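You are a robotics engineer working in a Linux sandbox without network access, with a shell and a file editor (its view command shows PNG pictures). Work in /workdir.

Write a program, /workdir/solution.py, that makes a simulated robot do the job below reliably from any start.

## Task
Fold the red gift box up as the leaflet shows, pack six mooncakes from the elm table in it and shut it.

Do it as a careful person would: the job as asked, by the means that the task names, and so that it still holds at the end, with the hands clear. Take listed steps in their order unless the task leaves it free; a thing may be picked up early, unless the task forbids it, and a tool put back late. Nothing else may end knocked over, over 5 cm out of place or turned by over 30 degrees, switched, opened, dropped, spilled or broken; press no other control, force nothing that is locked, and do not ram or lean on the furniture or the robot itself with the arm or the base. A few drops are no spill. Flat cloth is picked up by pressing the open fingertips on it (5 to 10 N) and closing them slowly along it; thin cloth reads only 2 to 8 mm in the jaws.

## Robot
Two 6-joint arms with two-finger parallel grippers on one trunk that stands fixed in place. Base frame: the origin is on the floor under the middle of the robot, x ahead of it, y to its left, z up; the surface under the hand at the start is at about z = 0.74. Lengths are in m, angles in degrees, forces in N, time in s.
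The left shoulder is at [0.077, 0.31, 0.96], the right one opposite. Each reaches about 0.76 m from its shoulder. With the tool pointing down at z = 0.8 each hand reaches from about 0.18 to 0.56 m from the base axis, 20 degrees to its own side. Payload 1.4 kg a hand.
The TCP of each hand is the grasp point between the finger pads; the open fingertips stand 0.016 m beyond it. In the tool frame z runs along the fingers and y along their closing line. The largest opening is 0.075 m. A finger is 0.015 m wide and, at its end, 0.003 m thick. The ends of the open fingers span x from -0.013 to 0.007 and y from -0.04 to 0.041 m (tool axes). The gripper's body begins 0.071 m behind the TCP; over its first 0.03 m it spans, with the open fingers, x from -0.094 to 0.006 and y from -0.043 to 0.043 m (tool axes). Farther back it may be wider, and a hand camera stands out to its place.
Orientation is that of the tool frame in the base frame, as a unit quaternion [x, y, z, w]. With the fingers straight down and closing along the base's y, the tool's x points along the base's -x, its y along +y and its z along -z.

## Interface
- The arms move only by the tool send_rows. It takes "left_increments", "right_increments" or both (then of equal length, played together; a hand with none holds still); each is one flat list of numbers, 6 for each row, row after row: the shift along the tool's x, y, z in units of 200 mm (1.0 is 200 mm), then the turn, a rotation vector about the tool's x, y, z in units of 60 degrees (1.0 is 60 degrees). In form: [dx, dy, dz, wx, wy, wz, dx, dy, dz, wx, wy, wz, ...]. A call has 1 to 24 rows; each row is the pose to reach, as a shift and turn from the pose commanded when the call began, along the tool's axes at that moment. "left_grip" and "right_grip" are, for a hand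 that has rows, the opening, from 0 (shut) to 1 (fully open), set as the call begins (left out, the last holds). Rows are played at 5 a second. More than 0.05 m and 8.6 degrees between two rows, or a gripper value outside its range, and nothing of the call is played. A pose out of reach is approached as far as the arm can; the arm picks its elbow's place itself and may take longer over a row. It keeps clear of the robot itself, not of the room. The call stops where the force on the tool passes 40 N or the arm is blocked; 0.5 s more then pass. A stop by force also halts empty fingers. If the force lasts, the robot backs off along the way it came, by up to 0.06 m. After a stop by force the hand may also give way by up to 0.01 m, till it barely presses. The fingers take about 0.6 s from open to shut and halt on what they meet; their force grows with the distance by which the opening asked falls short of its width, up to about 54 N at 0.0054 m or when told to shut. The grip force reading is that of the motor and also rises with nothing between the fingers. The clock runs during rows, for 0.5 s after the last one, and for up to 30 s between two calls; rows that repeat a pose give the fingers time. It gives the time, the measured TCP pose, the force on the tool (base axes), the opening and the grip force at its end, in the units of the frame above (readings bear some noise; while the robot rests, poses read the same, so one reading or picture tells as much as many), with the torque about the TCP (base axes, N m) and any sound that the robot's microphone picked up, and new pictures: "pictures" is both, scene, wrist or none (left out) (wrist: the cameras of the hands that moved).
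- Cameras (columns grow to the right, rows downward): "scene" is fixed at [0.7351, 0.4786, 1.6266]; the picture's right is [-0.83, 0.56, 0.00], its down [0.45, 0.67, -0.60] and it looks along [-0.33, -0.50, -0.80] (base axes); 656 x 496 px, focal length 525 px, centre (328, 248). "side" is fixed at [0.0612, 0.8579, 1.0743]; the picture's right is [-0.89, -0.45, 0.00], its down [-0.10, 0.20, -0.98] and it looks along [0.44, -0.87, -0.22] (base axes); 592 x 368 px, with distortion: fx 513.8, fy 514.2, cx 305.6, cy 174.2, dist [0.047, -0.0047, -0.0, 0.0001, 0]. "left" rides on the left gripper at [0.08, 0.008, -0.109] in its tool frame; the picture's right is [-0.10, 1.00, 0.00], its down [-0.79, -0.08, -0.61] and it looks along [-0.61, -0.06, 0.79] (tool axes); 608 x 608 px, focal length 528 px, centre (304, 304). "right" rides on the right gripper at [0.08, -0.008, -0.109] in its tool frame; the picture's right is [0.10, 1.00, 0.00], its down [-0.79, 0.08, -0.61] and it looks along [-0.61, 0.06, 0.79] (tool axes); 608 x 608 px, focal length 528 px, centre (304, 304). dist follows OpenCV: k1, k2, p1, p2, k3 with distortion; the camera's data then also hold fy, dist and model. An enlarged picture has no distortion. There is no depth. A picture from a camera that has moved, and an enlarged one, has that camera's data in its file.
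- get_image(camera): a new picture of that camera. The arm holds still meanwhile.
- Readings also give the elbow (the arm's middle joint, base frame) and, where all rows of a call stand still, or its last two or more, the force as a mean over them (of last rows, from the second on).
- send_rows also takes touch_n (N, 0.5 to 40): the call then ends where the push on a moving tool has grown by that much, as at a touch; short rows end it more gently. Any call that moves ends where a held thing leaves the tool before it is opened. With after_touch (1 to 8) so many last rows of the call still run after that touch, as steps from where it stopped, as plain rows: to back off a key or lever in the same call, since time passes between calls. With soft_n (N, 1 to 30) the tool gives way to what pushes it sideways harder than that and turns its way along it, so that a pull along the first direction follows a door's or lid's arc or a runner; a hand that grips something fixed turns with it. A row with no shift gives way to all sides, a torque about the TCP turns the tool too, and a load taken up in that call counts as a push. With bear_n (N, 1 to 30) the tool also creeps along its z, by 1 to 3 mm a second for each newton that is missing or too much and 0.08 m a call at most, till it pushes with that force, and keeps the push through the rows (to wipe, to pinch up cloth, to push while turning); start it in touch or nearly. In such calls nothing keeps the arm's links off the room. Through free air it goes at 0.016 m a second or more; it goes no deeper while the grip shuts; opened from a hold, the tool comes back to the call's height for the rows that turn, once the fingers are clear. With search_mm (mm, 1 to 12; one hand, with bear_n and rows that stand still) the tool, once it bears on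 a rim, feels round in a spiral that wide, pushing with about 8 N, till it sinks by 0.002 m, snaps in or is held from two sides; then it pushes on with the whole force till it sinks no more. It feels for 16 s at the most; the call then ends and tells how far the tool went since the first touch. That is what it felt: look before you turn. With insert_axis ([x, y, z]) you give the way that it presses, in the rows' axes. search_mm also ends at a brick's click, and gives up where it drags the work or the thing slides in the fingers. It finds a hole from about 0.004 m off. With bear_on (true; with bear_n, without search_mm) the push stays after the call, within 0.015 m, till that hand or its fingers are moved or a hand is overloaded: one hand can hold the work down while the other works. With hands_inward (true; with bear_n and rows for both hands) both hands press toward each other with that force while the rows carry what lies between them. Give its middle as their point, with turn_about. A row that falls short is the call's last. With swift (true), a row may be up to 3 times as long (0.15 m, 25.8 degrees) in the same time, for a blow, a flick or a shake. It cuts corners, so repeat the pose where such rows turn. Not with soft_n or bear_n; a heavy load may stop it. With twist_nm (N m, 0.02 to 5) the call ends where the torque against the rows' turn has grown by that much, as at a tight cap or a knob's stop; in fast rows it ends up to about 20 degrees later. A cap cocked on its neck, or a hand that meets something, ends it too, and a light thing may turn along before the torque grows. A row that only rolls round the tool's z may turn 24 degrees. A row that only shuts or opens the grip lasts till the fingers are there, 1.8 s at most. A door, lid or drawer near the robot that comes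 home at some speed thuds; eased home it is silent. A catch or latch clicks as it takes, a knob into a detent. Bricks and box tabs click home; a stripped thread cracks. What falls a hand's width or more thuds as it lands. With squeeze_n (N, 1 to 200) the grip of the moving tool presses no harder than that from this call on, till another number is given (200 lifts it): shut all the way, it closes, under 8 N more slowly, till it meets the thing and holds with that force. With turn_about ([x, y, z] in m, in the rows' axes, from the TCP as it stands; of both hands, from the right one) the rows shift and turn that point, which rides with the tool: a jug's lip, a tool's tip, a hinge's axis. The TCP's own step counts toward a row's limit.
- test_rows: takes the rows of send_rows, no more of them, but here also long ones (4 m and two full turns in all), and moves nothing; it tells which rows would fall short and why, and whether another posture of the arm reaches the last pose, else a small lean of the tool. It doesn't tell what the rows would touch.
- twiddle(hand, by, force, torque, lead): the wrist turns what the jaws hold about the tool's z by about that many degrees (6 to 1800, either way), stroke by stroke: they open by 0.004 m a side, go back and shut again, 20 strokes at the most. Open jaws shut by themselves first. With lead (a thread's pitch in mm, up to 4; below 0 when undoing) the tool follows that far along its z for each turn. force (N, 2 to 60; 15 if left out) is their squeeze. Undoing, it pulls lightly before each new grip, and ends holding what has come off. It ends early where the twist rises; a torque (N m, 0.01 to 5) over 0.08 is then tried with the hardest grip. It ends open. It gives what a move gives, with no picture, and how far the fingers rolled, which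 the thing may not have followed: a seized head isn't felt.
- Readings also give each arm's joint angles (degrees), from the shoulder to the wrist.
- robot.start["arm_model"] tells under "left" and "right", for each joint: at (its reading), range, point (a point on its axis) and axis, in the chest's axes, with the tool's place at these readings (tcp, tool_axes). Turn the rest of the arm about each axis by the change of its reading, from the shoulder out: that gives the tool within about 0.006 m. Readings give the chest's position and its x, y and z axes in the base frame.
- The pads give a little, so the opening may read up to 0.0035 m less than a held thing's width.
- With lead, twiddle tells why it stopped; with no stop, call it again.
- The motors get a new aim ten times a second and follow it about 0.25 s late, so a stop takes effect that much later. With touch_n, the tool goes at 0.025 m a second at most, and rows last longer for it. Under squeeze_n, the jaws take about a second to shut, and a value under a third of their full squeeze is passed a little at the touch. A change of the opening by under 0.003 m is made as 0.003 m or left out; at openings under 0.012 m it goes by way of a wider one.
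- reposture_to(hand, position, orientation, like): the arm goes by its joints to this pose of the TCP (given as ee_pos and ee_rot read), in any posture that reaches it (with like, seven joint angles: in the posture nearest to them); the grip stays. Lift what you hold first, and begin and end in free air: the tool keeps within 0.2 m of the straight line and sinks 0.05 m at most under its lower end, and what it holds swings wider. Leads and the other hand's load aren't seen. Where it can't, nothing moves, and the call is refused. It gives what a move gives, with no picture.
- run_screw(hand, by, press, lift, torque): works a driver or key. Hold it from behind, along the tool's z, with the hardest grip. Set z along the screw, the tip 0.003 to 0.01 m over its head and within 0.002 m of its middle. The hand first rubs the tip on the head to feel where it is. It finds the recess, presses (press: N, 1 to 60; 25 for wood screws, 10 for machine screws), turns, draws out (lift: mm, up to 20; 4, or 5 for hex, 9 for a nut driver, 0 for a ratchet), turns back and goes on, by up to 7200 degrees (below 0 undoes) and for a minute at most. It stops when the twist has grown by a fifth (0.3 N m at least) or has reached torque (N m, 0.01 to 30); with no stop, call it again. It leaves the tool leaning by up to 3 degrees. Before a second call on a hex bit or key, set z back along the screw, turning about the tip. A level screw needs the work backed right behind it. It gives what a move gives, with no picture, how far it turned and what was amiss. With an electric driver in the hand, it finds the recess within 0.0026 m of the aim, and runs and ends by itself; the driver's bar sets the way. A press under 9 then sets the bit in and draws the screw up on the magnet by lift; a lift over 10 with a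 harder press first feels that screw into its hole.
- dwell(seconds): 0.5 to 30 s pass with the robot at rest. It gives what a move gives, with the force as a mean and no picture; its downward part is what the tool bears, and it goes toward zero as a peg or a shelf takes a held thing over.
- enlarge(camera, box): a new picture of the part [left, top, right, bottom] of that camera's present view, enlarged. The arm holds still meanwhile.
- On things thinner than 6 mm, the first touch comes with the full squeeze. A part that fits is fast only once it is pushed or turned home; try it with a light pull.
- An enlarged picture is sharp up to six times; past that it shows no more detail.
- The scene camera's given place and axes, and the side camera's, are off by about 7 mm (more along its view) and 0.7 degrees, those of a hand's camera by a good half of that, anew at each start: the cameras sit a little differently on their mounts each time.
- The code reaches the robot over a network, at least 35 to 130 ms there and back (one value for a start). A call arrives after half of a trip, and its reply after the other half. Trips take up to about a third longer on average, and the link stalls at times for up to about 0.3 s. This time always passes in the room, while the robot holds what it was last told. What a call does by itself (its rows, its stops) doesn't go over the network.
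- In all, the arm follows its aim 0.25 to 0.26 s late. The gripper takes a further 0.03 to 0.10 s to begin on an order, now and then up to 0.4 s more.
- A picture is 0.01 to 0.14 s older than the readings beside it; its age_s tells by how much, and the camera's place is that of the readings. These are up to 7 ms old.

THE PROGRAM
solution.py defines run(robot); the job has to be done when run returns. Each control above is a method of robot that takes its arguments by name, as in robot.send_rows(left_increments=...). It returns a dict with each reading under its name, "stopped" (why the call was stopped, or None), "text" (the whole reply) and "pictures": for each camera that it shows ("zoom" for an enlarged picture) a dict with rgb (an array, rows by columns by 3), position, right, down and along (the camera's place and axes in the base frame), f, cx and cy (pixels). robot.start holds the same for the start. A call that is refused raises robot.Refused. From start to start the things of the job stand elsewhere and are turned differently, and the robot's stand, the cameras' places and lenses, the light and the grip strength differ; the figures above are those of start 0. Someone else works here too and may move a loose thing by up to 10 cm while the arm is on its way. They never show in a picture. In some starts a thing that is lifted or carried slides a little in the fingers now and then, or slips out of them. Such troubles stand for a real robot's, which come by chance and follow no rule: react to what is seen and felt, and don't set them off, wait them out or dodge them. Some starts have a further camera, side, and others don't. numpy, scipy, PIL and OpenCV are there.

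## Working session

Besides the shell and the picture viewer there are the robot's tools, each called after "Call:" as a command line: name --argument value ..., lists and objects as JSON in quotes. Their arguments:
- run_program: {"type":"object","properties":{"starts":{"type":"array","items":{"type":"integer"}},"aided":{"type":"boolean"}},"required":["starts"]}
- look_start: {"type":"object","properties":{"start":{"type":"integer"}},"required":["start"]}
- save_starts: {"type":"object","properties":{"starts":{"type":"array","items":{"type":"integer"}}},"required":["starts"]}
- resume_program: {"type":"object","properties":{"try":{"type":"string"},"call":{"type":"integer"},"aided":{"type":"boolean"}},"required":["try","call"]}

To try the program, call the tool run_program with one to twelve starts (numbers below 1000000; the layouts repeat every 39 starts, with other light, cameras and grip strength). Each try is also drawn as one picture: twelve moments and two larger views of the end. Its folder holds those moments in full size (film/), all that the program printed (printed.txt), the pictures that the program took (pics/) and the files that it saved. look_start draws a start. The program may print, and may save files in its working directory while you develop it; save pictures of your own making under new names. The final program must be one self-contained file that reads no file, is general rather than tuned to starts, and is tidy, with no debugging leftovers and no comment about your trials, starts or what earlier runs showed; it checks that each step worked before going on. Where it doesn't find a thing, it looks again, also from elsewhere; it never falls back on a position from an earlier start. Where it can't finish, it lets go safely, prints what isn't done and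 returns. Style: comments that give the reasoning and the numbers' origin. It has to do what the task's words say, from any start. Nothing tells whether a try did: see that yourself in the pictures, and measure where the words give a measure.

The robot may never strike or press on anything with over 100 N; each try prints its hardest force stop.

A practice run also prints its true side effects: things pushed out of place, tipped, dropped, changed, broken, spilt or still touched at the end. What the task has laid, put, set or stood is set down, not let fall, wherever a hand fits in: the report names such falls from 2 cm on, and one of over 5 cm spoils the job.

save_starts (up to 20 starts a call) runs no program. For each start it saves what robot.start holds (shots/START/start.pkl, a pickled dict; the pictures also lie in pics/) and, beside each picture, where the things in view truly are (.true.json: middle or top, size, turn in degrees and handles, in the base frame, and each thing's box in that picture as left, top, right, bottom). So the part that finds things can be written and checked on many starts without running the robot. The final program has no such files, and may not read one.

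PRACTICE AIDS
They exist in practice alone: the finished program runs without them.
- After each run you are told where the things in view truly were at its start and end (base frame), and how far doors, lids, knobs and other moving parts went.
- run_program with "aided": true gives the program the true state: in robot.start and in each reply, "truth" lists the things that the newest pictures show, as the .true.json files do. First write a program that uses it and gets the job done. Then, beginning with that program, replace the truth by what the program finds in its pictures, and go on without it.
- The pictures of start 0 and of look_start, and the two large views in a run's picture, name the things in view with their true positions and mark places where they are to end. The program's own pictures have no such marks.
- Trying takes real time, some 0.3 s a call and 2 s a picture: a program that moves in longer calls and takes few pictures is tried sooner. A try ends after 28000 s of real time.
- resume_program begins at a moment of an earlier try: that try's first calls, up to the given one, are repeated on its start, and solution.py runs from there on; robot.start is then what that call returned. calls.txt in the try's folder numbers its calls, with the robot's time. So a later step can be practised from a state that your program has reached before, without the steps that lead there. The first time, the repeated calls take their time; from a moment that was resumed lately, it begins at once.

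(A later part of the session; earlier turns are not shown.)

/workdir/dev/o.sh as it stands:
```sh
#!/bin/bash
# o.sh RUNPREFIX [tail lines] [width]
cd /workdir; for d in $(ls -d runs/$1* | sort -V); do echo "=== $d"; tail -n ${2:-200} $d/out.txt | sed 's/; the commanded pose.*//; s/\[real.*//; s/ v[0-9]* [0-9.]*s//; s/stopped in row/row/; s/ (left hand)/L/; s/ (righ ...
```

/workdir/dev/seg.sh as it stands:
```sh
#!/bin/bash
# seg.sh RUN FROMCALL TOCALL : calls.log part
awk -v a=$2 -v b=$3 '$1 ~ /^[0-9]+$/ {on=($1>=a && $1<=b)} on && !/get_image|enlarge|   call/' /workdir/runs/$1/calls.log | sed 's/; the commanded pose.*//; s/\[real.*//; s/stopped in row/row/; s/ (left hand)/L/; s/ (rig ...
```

```bash
cd /workdir && dev/seg.sh 093_start32 266 328 100 | grep -v glance | awk 'NR<66' | sed 's/ r\[.*F\[[^]]*\] B/ B/; s/B([^)]*)//'
```

```text
266 580 l[2] [1 -57 40] w46 F[-0 -4 2]  
267 581 l[2] [1 -57 40] w46 F[-0 -4 1]  
268 583 l[6] [1 -56 30] w45 F[-1 -3 1]  ri66 in43 fr87 feN90 
269 584 l[2] [1 -57 29] w41 F[0 -3 1]  ri69 in46 
270 585 l[2] [1 -57 29] w41 F[-1 -3 0]  
271 587 l[5] [1 -56 26] w41 F[1 -4 3]  in49 ri71 
272 588 l[2] [1 -58 26] w37 F[-0 -4 3]  in51 ri74 
273 589 l[2] [1 -58 26] w37 F[1 -4 1]  
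274 590 l[4] [1 -57 22] w37 F[1 -2 3]  ri79 
275 592 l[2] [1 -59 21] w34 F[-0 -4 4]  in54 ri81 
276 592 l[2] [1 -59 21] w34 F[0 -3 5]  
277 594 l[4] [1 -59 19] w34 F[0 -2 4]  in56 ri84 
278 595 l[2] [-0 -65 19] w24 F[0 -0 -0]  in62 ri90 row 1L: slip
279 596 l[4] [1 -63 18] w24 F[-1 -3 4]  
280 598 l[2] [0 -63 18] w24 F[-1 -2 4]  
281 599 l[3] [0 -64 17] w24 F[1 -1 3]  
282 601 l[2] [-0 -68 18] w20 F[0 0 0]  in74 fr88 ri88 row 2L: slip
283 602 l[3] [0 -67 17] w20 F[4 -3 5]  
284 603 l[2] [-0 -67 17] w20 F[1 -2 4]  
285 604 l[3] [-1 -68 17] w20 F[-1 1 3]  
286 605 l[2] [-0 -68 17] w15 F[1 -3 4]  in94 fr90 ri74 
287 606 l[2] [-1 -69 17] w15 F[1 -1 4]  
288 610 dwell {'seconds': 3} fr90 ri74 in95 feN90 feF90 beN86 beF86
289 611 l[3] [-3 -66 18] w26 F[-1 1 1]  in74 ri79 fr88 
290 612 l[3] [16 -70 59] w26 F[1 -0 -1]  in54 ri58 fr52 feN87 feF87 
291 615  
292 618 l[10] [168 -199 238] w74 F[-0 -0 -0]  
## look@295 t=618 v3 4.8s  fr52 ri58 in54 sN85 sF88 feN87 feF87 beN86 beF86 | err(
## RollFront@295 0.87 left (20, -1) (0.058, 42, 270, 0) 
296 626 l[10] [4 -148 84] w45 F[-1 1 1]  
298 631  
300 633 l[5] [-0 -124 32] w45 F[-3 -1 -2]  
301 637 l[19] [2 -61 47] w46 F[1 -7 -0]  fr91 feN94 feF90 
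302 640 l[8] [2 -57 42] w46 F[2 -4 1]  
303 640 l[2] [2 -57 42] w46 F[1 -4 1]  
304 642 l[2] [2 -57 42] w46 F[1 -4 0]  
305 644 l[6] [2 -60 30] w44 F[-0 -3 1]  in56 fr72 feN87 feF88 
306 645 l[2] [2 -60 29] w43 F[-3 -3 0]  in62 ri54 
307 646 l[2] [2 -60 29] w42 F[-1 -4 0]  
308 647 l[5] [2 -63 26] w42 F[-0 -0 -1]  in69 ri48 fr68 row 3L: slip
309 649 l[5] [4 -57 26] w43 F[1 -2 2]  in66 fr73 
310 650 l[2] [4 -58 25] w40 F[-1 -3 1]  in84 ri34 
311 651 l[2] [4 -58 25] w40 F[1 -3 1]  
312 653 l[4] [4 -58 23] w40 F[1 -4 2]  ri37 fr75 feN90 
313 654 l[2] [4 -59 22] w37 F[1 -3 3]  in107 ri16 feN88 
314 655 l[2] [4 -59 22] w37 F[1 -3 2]  
315 657 l[4] [4 -60 20] w36 F[4 -3 5]  in109 fr78 ri18 
316 658 l[2] [4 -60 20] w35 F[1 -2 5]  in122 fr79 ri3 
317 659 l[2] [4 -60 20] w35 F[1 -2 6]  
318 660 l[3] [4 -60 20] w35 F[2 -1 6]  
319 662 l[3] [4 -61 19] w34 F[2 -1 8]  in124 
320 662 l[2] [5 -61 19] w34 F[1 -1 9]  
321 664 l[3] [3 -63 19] w34 F[1 1 9]  
322 665 l[2] [4 -63 18] w34 F[1 2 10]  
323 666 l[2] [4 -63 18] w34 F[1 2 10]  
324 669 dwell {'seconds': 3} fr80 ri3 in124 feN89 feF89 beN86 beF86
325 671 l[4] [3 -63 19] w34 F[3 0 2]  
326 672 l[3] [9 -58 52] w34 F[-5 3 -7]  in127 fr74 ri-6 ba12 
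327 674  ba8 
328 677 l[10] [171 -194 237] w75 F[-0 1 -0]  in76 ri13 f
```

```bash
cd /workdir && dev/o.sh 093_start30 50 150 | tail -36; dev/o.sh 093_start12 80 150 | tail -32
```

```text
Carry@336 1.03 left ('front', 0, 0, -1) -> (0.42,0.06,148) 
 look@347 t=726 B(0.418,0.058,148) fr89 ri80 in99 ba32 li16 fl5 sN88 sF88 feN90 feF90 beN87 beF85 | err(-2,-3,0.2) cakes 5+0
wF@347 0.39 right (65, 1, 0, 0) (0, -1, 0) 
 look@365 t=764 B(0.420,0.059,149) fr89 ri80 in99 ba32 li16 fl5 sN88 sF88 feN90 feF90 beN87 beF85 wF86 | err(-2,-3,0.2) cakes 6+0
Carry@365 0.98 left ('front', 0, 20, -1) -> (0.45,0.06,156) 
 look@376 t=790 B(0.448,0.058,155) fr89 ri80 in99 ba32 li16 fl5 sN88 sF88 feN90 feF90 beN87 beF85 wF86 | err(-2,-2,0.1) cakes 6+0
wN@376 0.31 right (45, -1, 50, 0) (20, -1, 0) 
 TROUBLE@378 the box isn't where it was in ['do:1734', 'approach:1438', 'g:2511']
 look@386 t=811 B(0.463,0.065,143) fr89 ri80 in99 ba32 li15 fl5 sN88 sF88 feN90 feF90 beN87 beF85 wF86 | err(-2,-4,0.6) beN+7 cakes 6+0
wN@386 0.28 right (45, -1, 50, -10) (0, -1, 0.04) 
 look@404 t=856 B(0.464,0.065,142) fr89 ri80 in99 ba32 li16 fl5 sN88 sF88 feN90 feF90 beN87 beF85 wN86 wF86 | err(-2,-3,-0.0) fl-11 cakes 6+0
Carry@404 0.98 left ('front', 0, 20, -1) -> (0.42,0.06,172) 
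 look@415 t=874 B(0.421,0.064,172) fr89 ri80 in99 ba32 li15 fl5 sN88 sF88 feN90 feF90 beN87 beF85 wN86 wF86 | err(-3,-1,0.6) fl-4 cakes 6+0
flap@415 0.60 right (10, 0, -20, 1) (0, -1, 0) 
 look@433 t=910 B(0.421,0.067,172) fr89 ri80 in98 ba32 li15 fl71 sN89 sF89 feN90 feF90 beN87 beF85 wN86 wF86 | err(-2,-1,0.7) STALE? ba=13 VF cakes 6+
c1@433 0.66 left (18, 180) (18, 150, 0) 
 look@445 t=934 B(0.421,0.066,172) fr89 ri80 in98 ba12 li15 fl71 sN89 sF89 feN90 feF90 beN87 beF85 wN86 wF86 | err(-2,-1,0.7) cakes 5+1
c2@445 0.63 right (30, 180) (30, 240, 0) 
 look@458 t=961 B(0.417,0.213,166) fr89 ri80 in98 ba5 li16 fl71 sN89 sF89 feN90 feF90 beN87 beF85 wN86 wF86 | err(-1,-2,0.1) cakes 5+2
c3@458 0.65 left (18, 105) (18, 210, 0) 
 TROUBLE@460 a cake isn't where it was in ['do:2319']
 look@466 t=981 B(0.417,0.212,166) fr89 ri80 in98 ba5 li16 fl71 sN89 sF89 feN90 feF90 beN87 beF85 wN86 wF86 | err(-1,-1,-0.0) cakes 6+2
c3@466 0.65 left (18, 120) (18, 150, 0) 
 TROUBLE@468 a cake isn't where it was in ['do:2319']
 look@474 t=994 B(0.416,0.212,166) fr89 ri80 in98 ba5 li16 fl71 sN89 sF89 feN90 feF90 beN87 beF85 wN86 wF86 | err(-1,-1,-0.0) cakes 6+2
c3@474 0.65 left (18, 90) (18, 195, 0) 
 TROUBLE@476 a cake isn't where it was in ['do:2319']
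 look@482 t=1009 B(0.416,0.212,166) fr89 ri80 in98 ba5 li16 fl71 sN89 sF89 feN90 feF90 beN87 beF85 wN86 wF86 | err(-1,-1,0.0) cakes 6+2
c3@482 0.65 left (18, 105) (18, 165, 0) 
 TROUBLE@484 a cake isn't where it was in ['do:2319']
 look@490 t=1023 B(0.416,0.212,166) fr89 ri80 in98 ba5 li16 fl71 sN89 sF89 feN90 feF90 beN87 beF85 wN86 wF86 | err(-1,-0,0.0) cakes 6+2
c3@490 0.65 left (18, 120) (18, 180, 0) 
 TROUBLE@492 a cake isn't where it was in ['do:2319']
 look@498 t=1036 B(0.416,0.212,166) fr89 ri80 in98 ba5 li16 fl71 sN89 sF89 feN90 feF90 beN87 beF85 wN86 wF86 | err(-1,-0,0.0) cakes 6+2
END
[sim 1036 calls 498 real 2760 cpu 186 rss 436]
beN@118 0.85 right (147, 0, 1, 34) (-0.135, 0, 150, 0) 
 look@134 t=320 B(0.445,0.116,186) sN84 sF87 feN-7 feF-12 beN87 beF-12 | err(10,0,0.1) cakes 6+0
Carry@134 1.04 left (('side', 1), 0, 0, 1) -> (0.42,0.06,164) 
 look@145 t=346 B(0.425,0.064,164) sN86 sF87 feN-7 feF-12 beN87 beF-12 | err(9,5,0.3) cakes 6+0
Carry@145 1.04 left (('side', 1), 0, 0, 1) -> (0.42,0.06,156) 
 look@156 t=369 B(0.424,0.058,156) sN86 sF87 feN-7 feF-12 beN87 beF-12 | err(9,6,0.1) cakes 6+0
Carry@156 1.04 left (('side', 1), 0, 0, 1) -> (0.42,0.06,164) 
 look@167 t=392 B(0.422,0.058,164) sN86 sF87 feN-7 feF-12 beN87 beF-12 | err(9,6,0.6) cakes 6+0
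beF@167 0.26 right (147, 12, 1, 0) (-0.135, 0, 240, 0) 
 look@183 t=432 B(0.422,0.058,164) sN86 sF87 feN-7 feF-12 beN87 beF86 | err(9,6,-0.4) cakes 6+0
feN@183 1.02 left (147, 0, -1, 0) (0.16, 0, 180, 0) 
 look@199 t=474 B(0.422,0.057,163) sN86 sF87 feN86 feF-12 beN87 beF86 | err(10,6,0.5) cakes 6+0
feF@199 0.79 left (147, 24, -1, 34) (0.16, 15, 330, 180) 
 look@215 t=514 B(0.425,0.057,163) sN86 sF87 feN86 feF87 beN87 beF86 | err(9,6,0.5) cakes 6+0
CreaseRim@215 0.79 left (12, 0.018, 30, -1) (0.04, 30, 270, 0) 
 look@244 t=574 B(0.430,0.051,162) fr23 ri60 in3 sN86 sF87 feN87 feF87 beN87 beF86 | err(11,6,0.0) cakes 6+0
RollFront@244 0.63 left (35, -1) (0.058, 42, 330, 0) 
 call 261 row 2L: slip
 look@280 t=634 B(0.430,0.050,163) fr60 ri67 in41 sN86 sF87 feN87 feF89 beN87 beF86 | err(11,7,-0.0) STALE? ri=80 in=110 VF cakes 6+0
RollFront@280 0.63 left (35, -1) (0.058, 42, 330, 0) 
 call 303 row 2L: slip
 look@316 t=695 B(0.430,0.050,163) fr52 ri62 in53 sN86 sF88 feN87 feF89 beN87 beF86 | err(11,5,0.1) cakes 6+0
RollFront@316 0.64 left (35, -1) (0.058, 42, 330, 0) 
 look@351 t=753 B(0.405,0.066,162) fr84 ri14 in80 sN86 sF90 feN87 feF89 beN87 beF86 | err(11,7,0.4) in-7 ri+8 STALE? fr=50 VF cakes 6+0
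RollFront@351 0.65 left (35, -1) (0.058, 42, 330, 0) 
 look@386 t=812 B(0.390,0.076,163) fr52 ri14 in80 ba7 sN86 sF88 feN87 feF88 beN87 beF85 | err(11,5,0.1) in-30 ri+29 VF cakes 6+0
RollFront@386 0.66 left (35, -1) (0.058, 42, 330, 0) 
 call 399 row 3L: slip
 call 419 thud
 look@434 t=917 B(0.390,0.076,163) fr70 ri2 in120 ba7 sN86 sF90 feN88 feF88 beN87 beF85 | err(22,-299,109.3) STALE? fr=89 ri=72 in=106 VF cakes 6+0
END
[sim 917 calls 434 real 2373 cpu 179 rss 621]
```

```bash
cd /workdir && dev/seg.sh 093_start30 374 386 170; dev/seg.sh 093_start30 433 468 170; ls runs/093_start30/ runs/093_start30/film
```

```text
## look@376 t=790 v3 1.8s B(0.448,0.058,155) fr89 ri80 in99 ba32 li16 fl5 sN88 sF88 feN90 feF90 beN87 beF85 wF86 | err(-2,-2,0.1) cakes 6+0
## wN@376 0.31 right (45, -1, 50, 0) (20, -1, 0) 
377 802 l[11] [1 -66 78] w24 F[1 0 1] r[11] [145 211 113] w45 F[1 0 -0] B(-9,-9,-13) 
## glance ('left',) err(6,11,13.1) the box isn't where it was
## TROUBLE@378 the box isn't where it was in ['do:1734', 'approach:1438', 'g:2511']
379 804 r[3] [145 212 113] w53 F[0 -0 -1] B(-9,-9,-13) 
380 805 r[4] [171 223 163] w53 F[-0 0 0] B(-9,-9,-13) 
381 807 l[3] [0 -67 77] w32 F[-0 1 -0] B(-9,-9,-13) 
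382 808 l[3] [20 -67 131] w32 F[0 -0 -0] B(-9,-9,-13) 
383 811 l[11] [252 -96 243] w75 F[0 0 -0] r[11] [-10 331 241] w75 F[-1 1 -0] B(-9,-9,-13) 
## look@386 t=811 v3 3.2s B(0.463,0.065,143) fr89 ri80 in99 ba32 li15 fl5 sN88 sF88 feN90 feF90 beN87 beF85 wF86 | err(-2,-4,0.6) beN+7 cakes 6+0
## wN@386 0.28 right (45, -1, 50, -10) (0, -1, 0.04) 
## look@433 t=910 v3 2.9s B(0.421,0.067,172) fr89 ri80 in98 ba32 li15 fl71 sN89 sF89 feN90 feF90 beN87 beF85 wN86 wF86 | err(-2,-1,0.7) STALE? ba=13 VISION FAIL cakes 6+0
## c1@433 0.66 left (18, 180) (18, 150, 0) 
434 917 l[8] [-99 -160 96] w68 F[0 -1 1] B(2,1,-1) 
436 919 l[9] [-122 -159 14] w68 F[1 0 2] B(2,1,-1) 
437 923 l[9] [-120 -159 10] w46 F[1 0 0] B(2,1,-1) 
438 927 l[14] [-59 35 57] w46 F[-2 0 0] B(2,1,-1) ba12 
439 928 l[6] [-63 40 20] w46 F[-0 1 -0] B(2,1,-1) 
440 930 l[3] [-63 40 19] w54 F[0 1 0] B(2,1,-1) 
441 931 l[4] [-61 38 68] w54 F[1 -0 -1] B(2,1,-1) 
442 934 l[9] [116 -100 242] w75 F[1 0 -1] B(2,1,-1) 
## look@445 t=934 v3 1.6s B(0.421,0.066,172) fr89 ri80 in98 ba12 li15 fl71 sN89 sF89 feN90 feF90 beN87 beF85 wN86 wF86 | err(-2,-1,0.7) cakes 5+1
## c2@445 0.63 right (30, 180) (30, 240, 0) 
446 940 r[12] [-253 354 93] w68 F[-1 -0 1] B(2,1,-1) 
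448 943 r[9] [-283 358 11] w68 F[-5 -0 -2] B(2,1,-1) 
449 946 r[9] [-283 360 11] w46 F[-1 -1 1] B(2,1,-1) 
450 952 r[24] [-120 31 55] w46 F[-3 -2 -1] B(22,-85,1) li17 ba15 
451 954 r[5] [-61 -19 57] w46 F[0 0 -2] B(29,-126,-7) 
452 955 r[6] [-62 -25 23] w46 F[-0 1 2] B(29,-130,-6 t1) ba5 fl107 
453 956 r[3] [-62 -25 23] w54 F[1 1 1] B(27,-143,-6 t1) fl88 
454 958 r[4] [-61 -24 67] w54 F[-2 -1 -1] B(27,-143,-6 t1) li16 fl71 
455 961 r[14] [50 328 237] w75 F[-0 0 0] B(27,-143,-6 t1) 
## look@458 t=961 v3 9.3s B(0.417,0.213,166) fr89 ri80 in98 ba5 li16 fl71 sN89 sF89 feN90 feF90 beN87 beF85 wN86 wF86 | err(-1,-2,0.1) cakes 5+2
## c3@458 0.65 left (18, 105) (18, 210, 0) 
459 974 l[8] [-102 86 97] w68 F[1 0 1] r[8] [-0 405 242] w75 F[-1 1 1] B(1,2,-0 t1) 
## TROUBLE@460 a cake isn't where it was in ['do:2319']
461 976 l[3] [-103 87 98] w75 F[-1 0 1] B(1,2,-0 t1) 
462 977 l[4] [-96 71 149] w75 F[-0 1 -0] B(1,2,-0 t1) 
463 981 l[14] [142 68 241] w75 F[-1 -1 1] B(1,2,-0 t1) 
## look@466 t=981 v3 2.8s B(0.417,0.212,166) fr89 ri80 in98 ba5 li16 fl71 sN89 sF89 feN90 feF90 beN87 beF85 wN86 wF86 | err(-1,-1,-0.0) cakes 6+2
## c3@466 0.65 left (18, 120) (18, 150, 0) 
467 988 l[12] [-97 83 99] w68 F[-3 0 0] B(1,1,0 t1) 
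## TROUBLE@468 a cake isn't where it was in ['do:2319']
runs/093_start30/:
calls.log
calls.txt
cp
film
film.png
out.txt
pics
printed.txt
rec
solution.py

runs/093_start30/film:
00_0s.png
01_44s.png
02_95s.png
03_123s.png
04_160s.png
05_243s.png
06_311s.png
07_439s.png
08_551s.png
09_684s.png
10_952s.png
11_1037s.png
```

View /workdir/runs/093_start30/film.png

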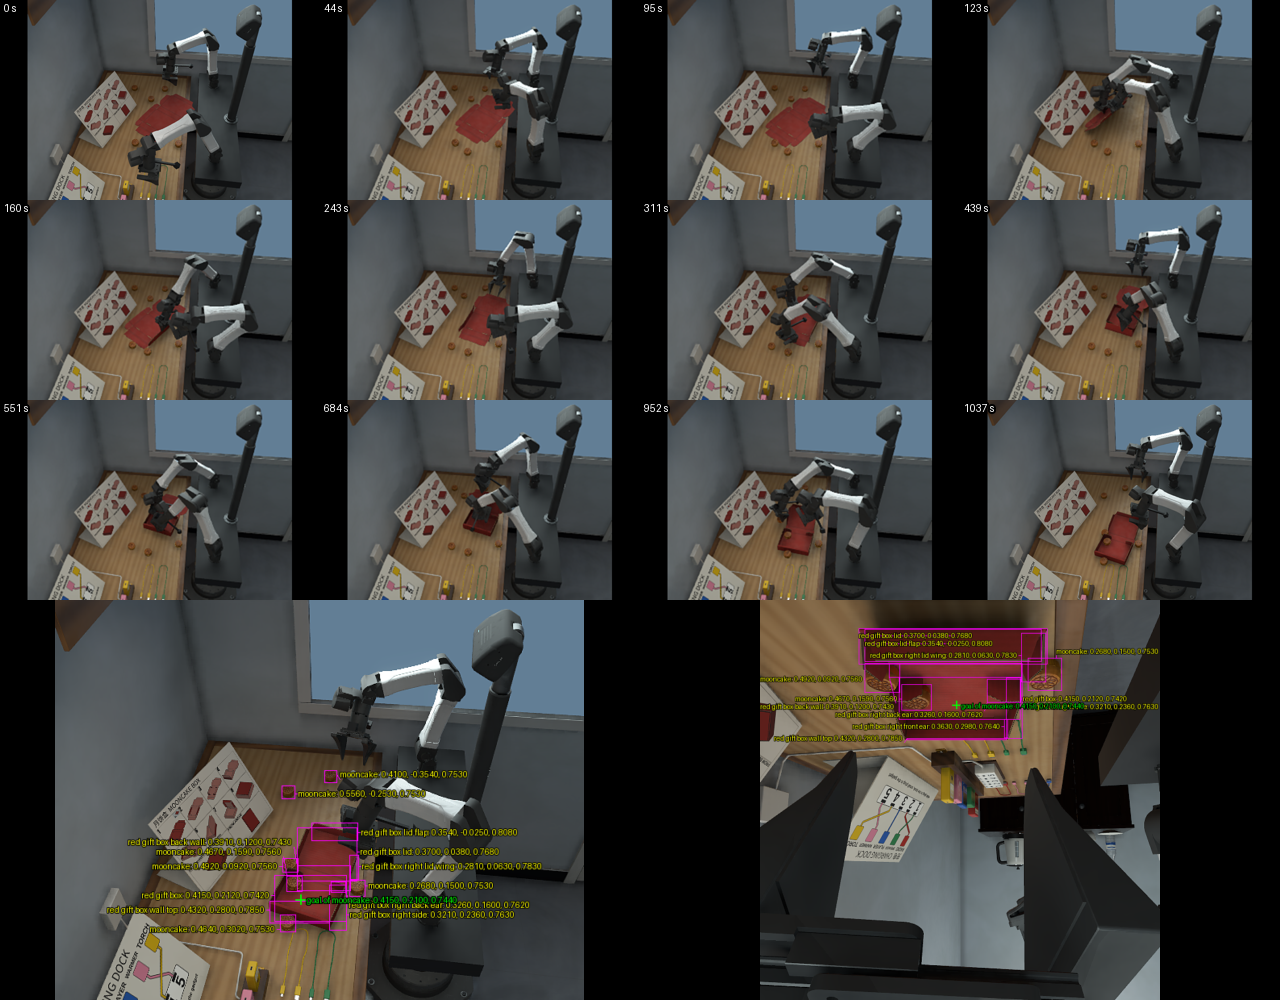

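```bash
cd /workdir && dev/seg.sh 093_start32 296 311 150; dev/seg.sh 093_start35 200 262 130 | grep -v glance | head -50
```

```text
296 626 l[10] [4 -148 84] w45 F[-1 1 1] r[10] [6 62 74] w60 F[-0 1 1] B(-7,-0,-0) 
## glance ('right',) err(8,-0,0.5) ri+19 in+58 fr+5 feN+4 
298 631 r[18] [1 56 2] w60 F[-2 -1 16] B(-9,-1,-1) 
## glance ('left',) err(9,0,0.6) ri+18 in+60 
300 633 l[5] [-0 -124 32] w45 F[-3 -1 -2] B(-9,-0,-1) 
301 637 l[19] [2 -61 47] w46 F[1 -7 -0] B(-9,-0,-1) fr91 feN94 feF90 
302 640 l[8] [2 -57 42] w46 F[2 -4 1] B(-9,-0,-1) 
303 640 l[2] [2 -57 42] w46 F[1 -4 1] B(-9,-0,-1) 
304 642 l[2] [2 -57 42] w46 F[1 -4 0] B(-9,-0,-1) 
305 644 l[6] [2 -60 30] w44 F[-0 -3 1] B(-9,-0,-1) in56 fr72 feN87 feF88 
306 645 l[2] [2 -60 29] w43 F[-3 -3 0] B(-9,-0,-1) in62 ri54 
307 646 l[2] [2 -60 29] w42 F[-1 -4 0] B(-8,0,-1) 
308 647 l[5] [2 -63 26] w42 F[-0 -0 -1] B(-9,-0,-1) in69 ri48 fr68 row 3L: slip
309 649 l[5] [4 -57 26] w43 F[1 -2 2] r[5] [2 63 2] w60 F[-2 -4 17] B(-7,3,-1) in66 fr73 
310 650 l[2] [4 -58 25] w40 F[-1 -3 1] B(-7,3,-1) in84 ri34 
311 651 l[2] [4 -58 25] w40 F[1 -3 1] B(-7,3,-1) 
## look@200 t=437 v3 4.9s B(0.433,-0.010,171) fr25 ri58 in5 sN83 sF82 feN87 feF79 beN87 beF87 | err(1,-3,0.9) cakes 6+0
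## RollFront@200 0.87 left (20, -1) (0.058, 42, 270, 0) 
201 447 l[10] [2 -149 84] w45 F[1 0 1] r[10] [0 60 78] w60 F[0 -0 1] B(-1,3,-1) 
203 452 r[19] [1 58 4] w60 F[0 1 20] B(-2,2,-1) 
205 454 l[5] [-3 -127 29] w45 F[-1 -1 -2] B(-2,2,-1) ri60 fr30 
206 458 l[19] [-2 -62 47] w45 F[-1 -6 -0] B(-2,2,-1) ri57 in7 fr90 feN96 feF99 
207 460 l[7] [-2 -57 43] w45 F[0 -4 2] B(-2,2,-1) ri64 in9 feN100 feF101 
208 461 l[2] [-2 -57 43] w45 F[-0 -4 1] B(-2,2,-1) 
209 462 l[2] [-2 -57 43] w45 F[0 -5 2] B(-2,2,-1) 
210 464 l[6] [-3 -54 39] w45 F[-0 -3 4] B(-2,2,-1) ri70 in18 
211 465 l[2] [-3 -55 38] w42 F[-0 -2 4] B(-2,2,-1) ri77 in12 feF100 
212 466 l[2] [-3 -55 37] w42 F[-1 -2 4] B(-2,2,-1) 
213 467 l[4] [-2 -54 35] w42 F[1 -4 6] B(-2,2,-1) ri81 in18 
214 468 l[3] [-2 -56 27] w38 F[-1 -1 4] B(-2,2,-1) ri97 in15 feN94 feF94 
215 470 l[3] [-2 -56 27] w38 F[-0 -3 4] B(-2,2,-1) 
216 471 l[3] [-2 -55 26] w38 F[1 -4 4] B(-2,2,-1) in19 
217 472 l[2] [-2 -56 25] w35 F[1 -3 6] B(-2,2,-1) in22 feN92 feF92 
218 473 l[2] [-2 -56 25] w35 F[-0 -4 5] B(-2,2,-1) 
219 474 l[4] [-4 -58 26] w35 F[-1 -0 -0] B(-3,2,-1) in26 feF90 row 4L: slip
220 476 l[3] [-5 -58 26] w35 F[-1 -0 1] r[3] [-3 54 10] w60 F[-1 -1 -1] B(-4,2,-1) feN90 row 3L: slip
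221 477 l[3] [-4 -56 24] w35 F[1 -3 5] r[3] [0 64 3] w60 F[-1 -4 17] B(-4,2,-1) 
222 478 l[3] [-7 -63 25] w26 F[-0 -0 -1] B(-6,2,-1) in41 row 3L: slip
223 480 l[3] [-5 -61 22] w25 F[-0 -2 8] r[3] [1 64 3] w60 F[0 -3 19] B(-6,3,-1) in42 
224 481 l[3] [-5 -61 21] w25 F[0 -2 9] B(-6,3,-1) in44 
225 482 l[3] [-5 -62 17] w25 F[-1 -0 7] B(-6,3,-1) in49 
226 483 l[2] [-5 -63 17] w21 F[0 -2 8] B(-6,3,-1) in57 
227 484 l[2] [-5 -64 17] w21 F[0 -2 9] B(-6,3,-1) 
228 485 l[3] [-5 -65 17] w21 F[1 -1 8] B(-6,3,-1) 
229 487 l[2] [-5 -66 17] w19 F[0 -2 7] B(-6,3,-1) ri93 in65 
230 488 l[2] [-5 -66 17] w19 F[-1 -2 8] B(-6,3,-1) 
231 491 dwell {'seconds': 3} fr89 ri91 in68 feN90 feF90 beN87 beF87
232 493 l[4] [-3 -64 15] w26 F[-1 1 1] B(-6,3,-1) in59 fr88 
233 494 l[3] [20 -71 57] w26 F[-1 -0 -0] B(-6,3,-1) in37 ri61 fr52 feN87 sN86 
234 497 r[10] [5 65 68] w60 F[-1 0 -1] B(-6,3,-1) feF84 
235 500 l[12] [212 -229 238] w75 F[-1 -0 1] r[12] [76 252 240] w75 F[-1 -0 -0] B(-6,3,-1) 
## look@238 t=500 v3 4.9s B(0.437,-0.010,170) fr52 ri61 in37 sN86 sF82 feN87 feF84 beN87 beF87 | err(1,-2,0.4) feN-9 STALE? ri=98 
## RollFront@238 0.89 left (20, -1) (0.058, 42, 270, 0) 
239 510 l[10] [1 -147 86] w45 F[1 -0 -1] r[10] [-2 60 80] w60 F[1 0 -0] B(-1,2,-0) 
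241 515 r[19] [1 61 4] w60 F[1 2 20] B(-3,2,-1) sF86 
243 517 l[5] [0 -128 28] w45 F[-1 0 -1] B(-2,3,0) 
244 522 l[19] [3 -62 45] w45 F[-1 -5 0] B(-2,3,0) ri58 fr89 feN92 feF94 
245 524 l[7] [2 -58 40] w45 F[1 -4 2] B(-2,3,0) feF92 
246 525 l[2] [2 -58 40] w45 F[-0 -4 1] B(-2,3,0) 
247 526 l[2] [2 -58 40] w45 F[1 -4 1] B(-2,3,0) 
248 527 l[6] [2 -56 31] w45 F[-0 -2 2] B(-2,3,0) ri67 in41 fr86 feN89 feF90 
249 529 l[2] [2 -58 30] w41 F[-1 -3 1] B(-2,3,0) ri69 in44 
250 530 l[2] [2 -58 30] w41 F[-1 -2 2] B(-2,3,0) 
251 531 l[4] [2 -56 26] w41 F[1 -2 3] B(-2,3,0) in47 ri73 
252 532 l[2] [2 -57 26] w38 F[-1 -2 3] B(-2,3,0) in49 ri74 
253 533 l[2] [2 -57 26] w38 F[-1 -2 3] B(-2,3,0) 
```

```bash
cd /workdir && sed -n '/^def from_above/,$p' src/4_sight.py && sed -n 330,520p src/5_cell.py
```

```text
def from_above(belief, view, height):
    """For each cell at a height: whether the picture shows it, its warmth over the wood's, and its redness."""
    pixels = view.project(belief.camera(view)[0], np.dstack([CELLS, np.full(CELLS.shape[:2], height)]))
    pixels = np.clip(pixels, -9, 9999).astype(np.float32)
    free, warm, red = (cv2.remap(image, pixels, None, cv2.INTER_LINEAR) for image in (view.free, view.warm, view.red))
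    wood = view.warm[(view.red < 0.05) & (view.warm > 0.25) & (view.free > 0)]
    return free > 0, warm - (np.median(wood) if len(wood) > 500 else 0.55), red


def disc_mean(image, radius):
    reach = np.arange(-int(radius / CELL), int(radius / CELL) + 1) * CELL
    disc = (np.hypot(*np.meshgrid(reach, reach)) <= radius).astype(np.float32)
    return cv2.filter2D(image.astype(np.float32), -1, disc / disc.sum())


def find_cakes(belief, view):
    """Cakes, and the cells where there is bare wood.

    A cake is warmer than the wood, and its warmth varies with its pattern. Seen aslant it is an
    oblong, but only the cells of its round base look like pastry both low down and high up.
    """
    (free, warm, red), (free_low, warm_low, red_low) = (from_above(belief, view, TABLE + h * CAKE_HEIGHT) for h in (0.85, 0.2))
    free &= free_low
    pastry = free & (np.minimum(warm, warm_low) > 0.17) & (np.maximum(red, red_low) < RED)
    inner, outer = disc_mean(pastry, 20 * MM), disc_mean(pastry, 40 * MM)
    mottled = disc_mean(abs(warm - cv2.GaussianBlur(warm, (0, 0), 3)) * pastry, 20 * MM)
    likeness = cv2.GaussianBlur(inner - 0.5 * outer, (0, 0), 1)
    peaks = ((likeness == ndimage.maximum_filter(likeness, 17)) & (inner > 0.72) & (inner - outer > 0.3)
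             & (mottled > 0.045) & (disc_mean(free, 28 * MM) > 0.95))
    cakes, points = [], CELLS[pastry]
    for cake in CELLS[peaks]:
        for _ in range(3):
            cake = points[length(points - cake) < 28 * MM].mean(0)
        if all(length(cake - other) > 35 * MM for other in cakes):
            cakes.append(cake)
    bare = disc_mean(free & (abs(warm) < 0.17) & (red < RED / 2), 18 * MM) > 0.9
    return [np.append(cake, TABLE + CAKE_HEIGHT) for cake in cakes], bare


def cell_of(point):
    return tuple(np.clip(np.rint((point[:2] - CELLS[0, 0]) / CELL).astype(int), 0, np.array(CELLS.shape[:2]) - 1))


def in_tray(point):
    return abs(point[0]) < 95 * MM and abs(point[1]) < 72 * MM


class Room:
    """The table's near edge, its right end (a wall stands there), the leaflet, and the cakes.

    Loose cakes are kept in the base frame and packed ones in the box frame, by the middles of their tops.
    """

    NARROWEST = -0.43  # the right arm's foot needs so much room, so the wall is no nearer

    def __init__(self):
        self.edge, self.end, self.leaflet = 0.15, self.NARROWEST, np.array([[1.0, 0, TABLE]])
        self.loose, self.packed = [], []

    def all_cakes(self, box):
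        return np.reshape(self.loose + [apply(box, cake) for cake in self.packed], (-1, 3))

    def margin(self, centres):
        """For each pose of an arm, its margin from the wall with its sill and from the leaflet."""
        centres, radii = centres[:, COARSE], RADII[COARSE]
        wall = centres[..., 1] - self.end - 0.015 * (centres[..., 2] > 0.95)
        leaflet = cdist(centres.reshape(-1, 3), self.leaflet).min(1).reshape(wall.shape) - 0.005
        return (np.minimum(wall, leaflet) - radii).min(1) / 0.02

    def survey(self, belief, views):
        """Nothing makes a cell look like the table but the table, so one picture's word is enough."""
        seen = table = np.zeros(CELLS.shape[:2], bool)
        for view in views:
            free, warm, _ = from_above(belief, view, TABLE)
            seen, table = seen | free, table | (free & (warm > -0.25))
        (x, y), (box_x, box_y) = np.moveaxis(CELLS, -1, 0), belief.box[:2, 3]

        def border(values, where, start):
            """Coming from a start on the table, the last value at which the table shows."""
            lines = np.unique(values[where & (values <= start)])[::-2]
            shown = np.array([table[line].sum() > 0.5 * seen[line].sum() > 5
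                              for line in (where & (values == value) for value in lines)])
            return lines[ndimage.binary_opening(shown, np.ones(6))].min(initial=start)

        self.edge = border(x, abs(y - box_y) < 0.25, box_x)
        self.end = min(border(y, abs(x - self.edge - 0.15) < 0.12, box_y), self.NARROWEST)
        standing = disc_mean(seen & ~table & (x > self.edge + 0.25) & (y > self.end + 0.04), 14 * MM) > 0.9
        standing = disc_mean(standing, 12 * MM) > 0.001
        # The leaflet leans back from its foot, and rises by less than 1.5 in 1.
        depth = np.cumsum(standing, 0) * CELL
        face = np.dstack([CELLS, TABLE + 1.5 * depth])[::5, ::7][(standing & (depth < 0.13))[::5, ::7]]
        self.leaflet = face if len(face) else self.leaflet

    def notice(self, belief, view):
        """Cakes in a picture replace those known near them, unless seen at a low angle; on bare wood there are none."""
        (found, bare), eye = find_cakes(belief, view), belief.camera(view)[0][:3, 3]
        found = [cake for cake in found if cake[0] > self.edge + 0.015 and self.end < cake[1] < 0.42
                 and not in_tray(apply(inverse(belief.box), cake))]
        known = [cake for cake in self.loose if not bare[cell_of(cake)]]
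        steep = [cake for cake in found if unit(eye - cake)[2] > 0.55]
        self.loose = []
        for cake in steep + known + found:
            if all(length(cake - other) > 44 * MM for other in self.loose):
                self.loose.append(cake)
        return found
    def roomiest(self, side, keys, bonus=None):
        """Keys in free air, best first; those that touch something are left out."""
        batch, box = Batch(keys, self.belief.folds), self.belief.box
        q = self.joints(side, batch, box)[0]
        spare = self.hands[side].spare(q)
        which = np.flatnonzero(spare > 0)
        if not len(which):
            return []
        margins, centres = self.clearance(side, batch, which, box, q[which], q[which], self.room.all_cakes(box))
        margins = np.minimum(np.minimum(margins / 2, spare[which]), 1)
        return [keys[which[k]] for k in np.argsort(-margins - (bonus(centres) if bonus else 0), kind="stable")
                if margins[k] > 0.2]

    def lookouts(self, side, rival=None):
        """Places by the arm's own shoulder from which it sees the box, clear of what the other arm will sweep."""
        box, sign = self.belief.box, self.hands[side].sign
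        keys = [self.gaze(side, np.array([x, sign * y, z]))
                for z, x, y in grid((0.98, 1.05), (0.26, 0.32, 0.21), (0.25, 0.33, 0.18, 0.41))]
        eye = self.scene.given[:3, 3]
        sights = unit(apply(box, grid((-0.12, 0.12), (-0.14, 0, 0.14, 0.26), [0.02])) - eye)

        def bonus(centres):
            """The arm shouldn't hide the box from the scene camera either."""
            offsets = length(cross(sights[:, None, None], centres[:, COARSE] - eye))
            gaps = [between(arm, rival) for arm in centres] if rival is not None else 1
            return (offsets > RADII[COARSE] + 0.015).all(-1).mean(0) + 2 * np.minimum(np.divide(gaps, 2 * ARMS_APART), 1)

        return self.roomiest(side, keys, bonus) or keys

    def look(self):
        """Stand back and find the box and its creases, from other places too if need be."""
        for attempt in range(4):
            lookouts = {side: self.lookouts(side) for side in sorted(SIDES, key=lambda side: -self.tip(side)[2, 3])}
            self.travel({side: keys[attempt * 3 % len(keys)] for side, keys in lookouts.items()})
            views = [self.picture("scene") if attempt else self.close_up()] + [self.picture(side) for side in SIDES]
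            trial = copy.deepcopy(self.belief)
            if trial.follow([trial.admit(view) for view in views]) > 0.5 - 0.05 * attempt:
                self.belief = trial
                for view in views:
                    self.room.notice(self.belief, view)
                return
        raise Trouble("the box can't be found")

    def glance(self, side):
        """From close by, correct the hand's place against the box, and notice if someone has moved it."""
        view = self.belief.admit(self.picture(side))
        self.belief.loosen(0.002, 0.5)
        seen, due = self.belief.adjust(view, 0.012)
        if seen < 0.35 * due - 4:
            raise Trouble("the box isn't where it was")
        return view

    def calibrate(self):
        """Look at the flat blank from differently turned wrists, which shows each joint's true zero."""
        for _ in range(3):
            self.travel({side: self.lookouts(side)[0] for side in SIDES})
            self.belief = belief = Belief()
            views = [belief.admit(self.picture(name)) for name in ("scene", *SIDES)]
            if belief.discover(views) < 0.35:
                continue
            first = belief.admit(self.close_up())
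            belief.adjust(first, 0.05)
            for side in SIDES:
                box, sign = belief.box, self.hands[side].sign
                for azimuth, tilt, roll in ((-80, 35, 0), (-5, 35, -35), (-40, 55, 40)):
                    keys = [self.gaze(side, box[:3, 3] - distance * heading(sign * (azimuth + a), tilt + t), sign * (roll + r))
                            for distance, a, t, r in grid((0.23, 0.29), (0, -20, 20), (0, -12, 12), (0, -25, 25))]
                    for key in self.roomiest(side, keys)[:1]:
                        self.travel({side: key})
                        views.append(self.picture(side))
                self.travel({side: self.lookouts(side)[0]})
            # The pictures only fit together if nobody has moved the blank meanwhile.
            last = belief.admit(self.close_up())
            before, after = (np.divide(*np.sum(belief.support([view]), 1) + [0, 1]) for view in (first, last))
            if after < 0.7 * before:
                continue
            for side in SIDES:
                own = [view for view in views if view.hand and view.hand.side == side]
                belief.see_fingertips(own)
                for view in own:
                    belief.adjust(belief.admit(view), 0.05)
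            self.room.survey(belief, views)
            for view in views[:3]:
                self.room.notice(belief, view)
            return
        raise Trouble("the flat box can't be found")


# ------------------------------------------------------------------------------------------------
# Choosing how to do a step. A task spans a grid of ways; each way is a list of keys, and its score
# is its least margin from joint stops and from things (1 is ample, 0 touches) less a cost.

Way = collections.namedtuple("Way", "score side how swept")


class Task:
    sides, grid = SIDES, []
    helper = None               # what the other hand does meanwhile
    together = [(ALL, ALL)]     # which keys of the two fall in the same time
    place = (0.41, 0.01, 172)   # where both wrists reach round the box best, for this step and the next ones

    def __init__(self, cell):
        self.cell, self.name = cell, type(self).__name__

    @property
    def folds(self):
        return self.cell.belief.folds

    def keys(self, *how):
        raise NotImplementedError

    def cost(self, *how):
        return 0.0

    def obstacles(self, box):
        return self.cell.room.all_cakes(box)

    def drafts(self):
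        """What holds wherever the box stands: the ways' keys, their costs, and how the hand fits the carton."""
        hows = list(itertools.product(*self.grid))
        batch = Batch([key for how in hows for key in self.keys(*how)], self.folds)
        balls, index = COARSE[COARSE < len(HAND)], np.arange(len(batch.T))
        centres = hand_centres(batch.T, batch.width)
        fit = batch.from_carton(centres[:, balls], index, balls)
        return (hows, batch, index.reshape(len(hows), -1), fit.reshape(len(hows), -1).min(1),
                np.array([self.cost(*how) for how in hows]), centres[:, BULK])

    def ways(self, box, side, count, rival=None):
        """The best few ways for a hand, if need be beside the other arm; one that has failed counts for less."""
        cell, hand, (hows, batch, index, fit, costs, bulk) = self.cell, self.cell.hands[side], self.drafts
        q, command = cell.joints(side, batch, box)
        # A fingertip can't land beside the table.
        landing = np.where(batch.T[:, 2, 3] < 0.008, apply(box, batch.T[:, :3, 3])[:, 0] - cell.room.edge, 1)
        reach = np.min([hand.spare(q), hand.spare(command), (landing - batch.width / 4) / 0.015], 0)
        hard = (reach > -1) & (length(batch.force) > 9)
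        reach[hard] = np.minimum(reach[hard], hand.slack(q[hard], command[hard]))
        margins = rough = np.minimum(reach[index].min(1), fit)
        if rival is not None:
            gaps = cdist(apply(box, bulk).reshape(-1, 3), rival[:, 0, COARSE].mean(0)) - GIRTH[COARSE]
            gaps = (gaps.min(1).reshape(len(hows), -1, len(BULK)) - GIRTH[BULK]).min((1, 2))
            rough = np.minimum(margins, gaps / (2.5 * ARMS_APART))
        costs = costs + [0.25 * cell.tried[self.name, side, how] for how in hows]
        best = [k for k in np.argsort(costs - np.minimum(rough, 1) - 0.02 * np.minimum(rough, 3))[:count]
                if margins[k] > -1]
        if not best:
            return []
        which = index[best].ravel()
        clear, aimed = cell.clearance(side, batch, which, box, q[which], command[which], self.obstacles(box))
        margins = np.minimum(margins[best], clear.reshape(len(best), -1).min(1))
        scores = np.minimum(margins, 1) + 0.02 * np.minimum(margins, 3) - costs[best]
        swept = np.concatenate([aimed, body_centres(hand.chain, q[which], batch.width[which])], 1)
        swept = swept.reshape(len(best), -1, 2, len(RADII), 3)
        return [Way(scores[k], side, hows[best[k]], swept[k]) for k in np.argsort(-scores)]

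    def plan(self, box, count=40):
        """The best score with the box at a pose, the way that has it, and the helper's way."""
        best = -9, None, None
        for side in self.sides:
            ways = [way for way in self.ways(box, side, count) if way.score > best[0]]
            if ways and not self.helper:
                best = ways[0].score, ways[0], None
            elif ways:
                aids = self.helper.ways(box, other(side), count, ways[0].swept[self.together[0][0]])
                for way, aid in itertools.product(ways[:8], aids):
                    if min(way.score, aid.score) > best[0]:
                        gap = min(between(way.swept[own], aid.swept[its]) for own, its in self.together)
                        score = min(way.score, aid.score, gap / ARMS_APART)
                        best = max(best, (score, way, aid), key=lambda plan: plan[0])
        return best

    def approach(self, way, aid):
        """Bring the hands to their first keys, let the helper take hold, and give the keys as now seen."""
        cell, idle = self.cell, other(way.side)
        cell.travel({idle: self.helper.keys(*aid.how)[0] if aid else cell.lookouts(idle, way.swept)[0],
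                     way.side: self.keys(*way.how)[0]})
        if aid:
            cell.glance(aid.side)
            self.helper.take_hold(aid)
        cell.glance(way.side)
        return self.keys(*way.how)

    def blame(self, way, aid):
        for task, its in ((self, way), (self.helper, aid)):
            if its:
                self.cell.tried[task.name, its.side, its.how] += 1
```

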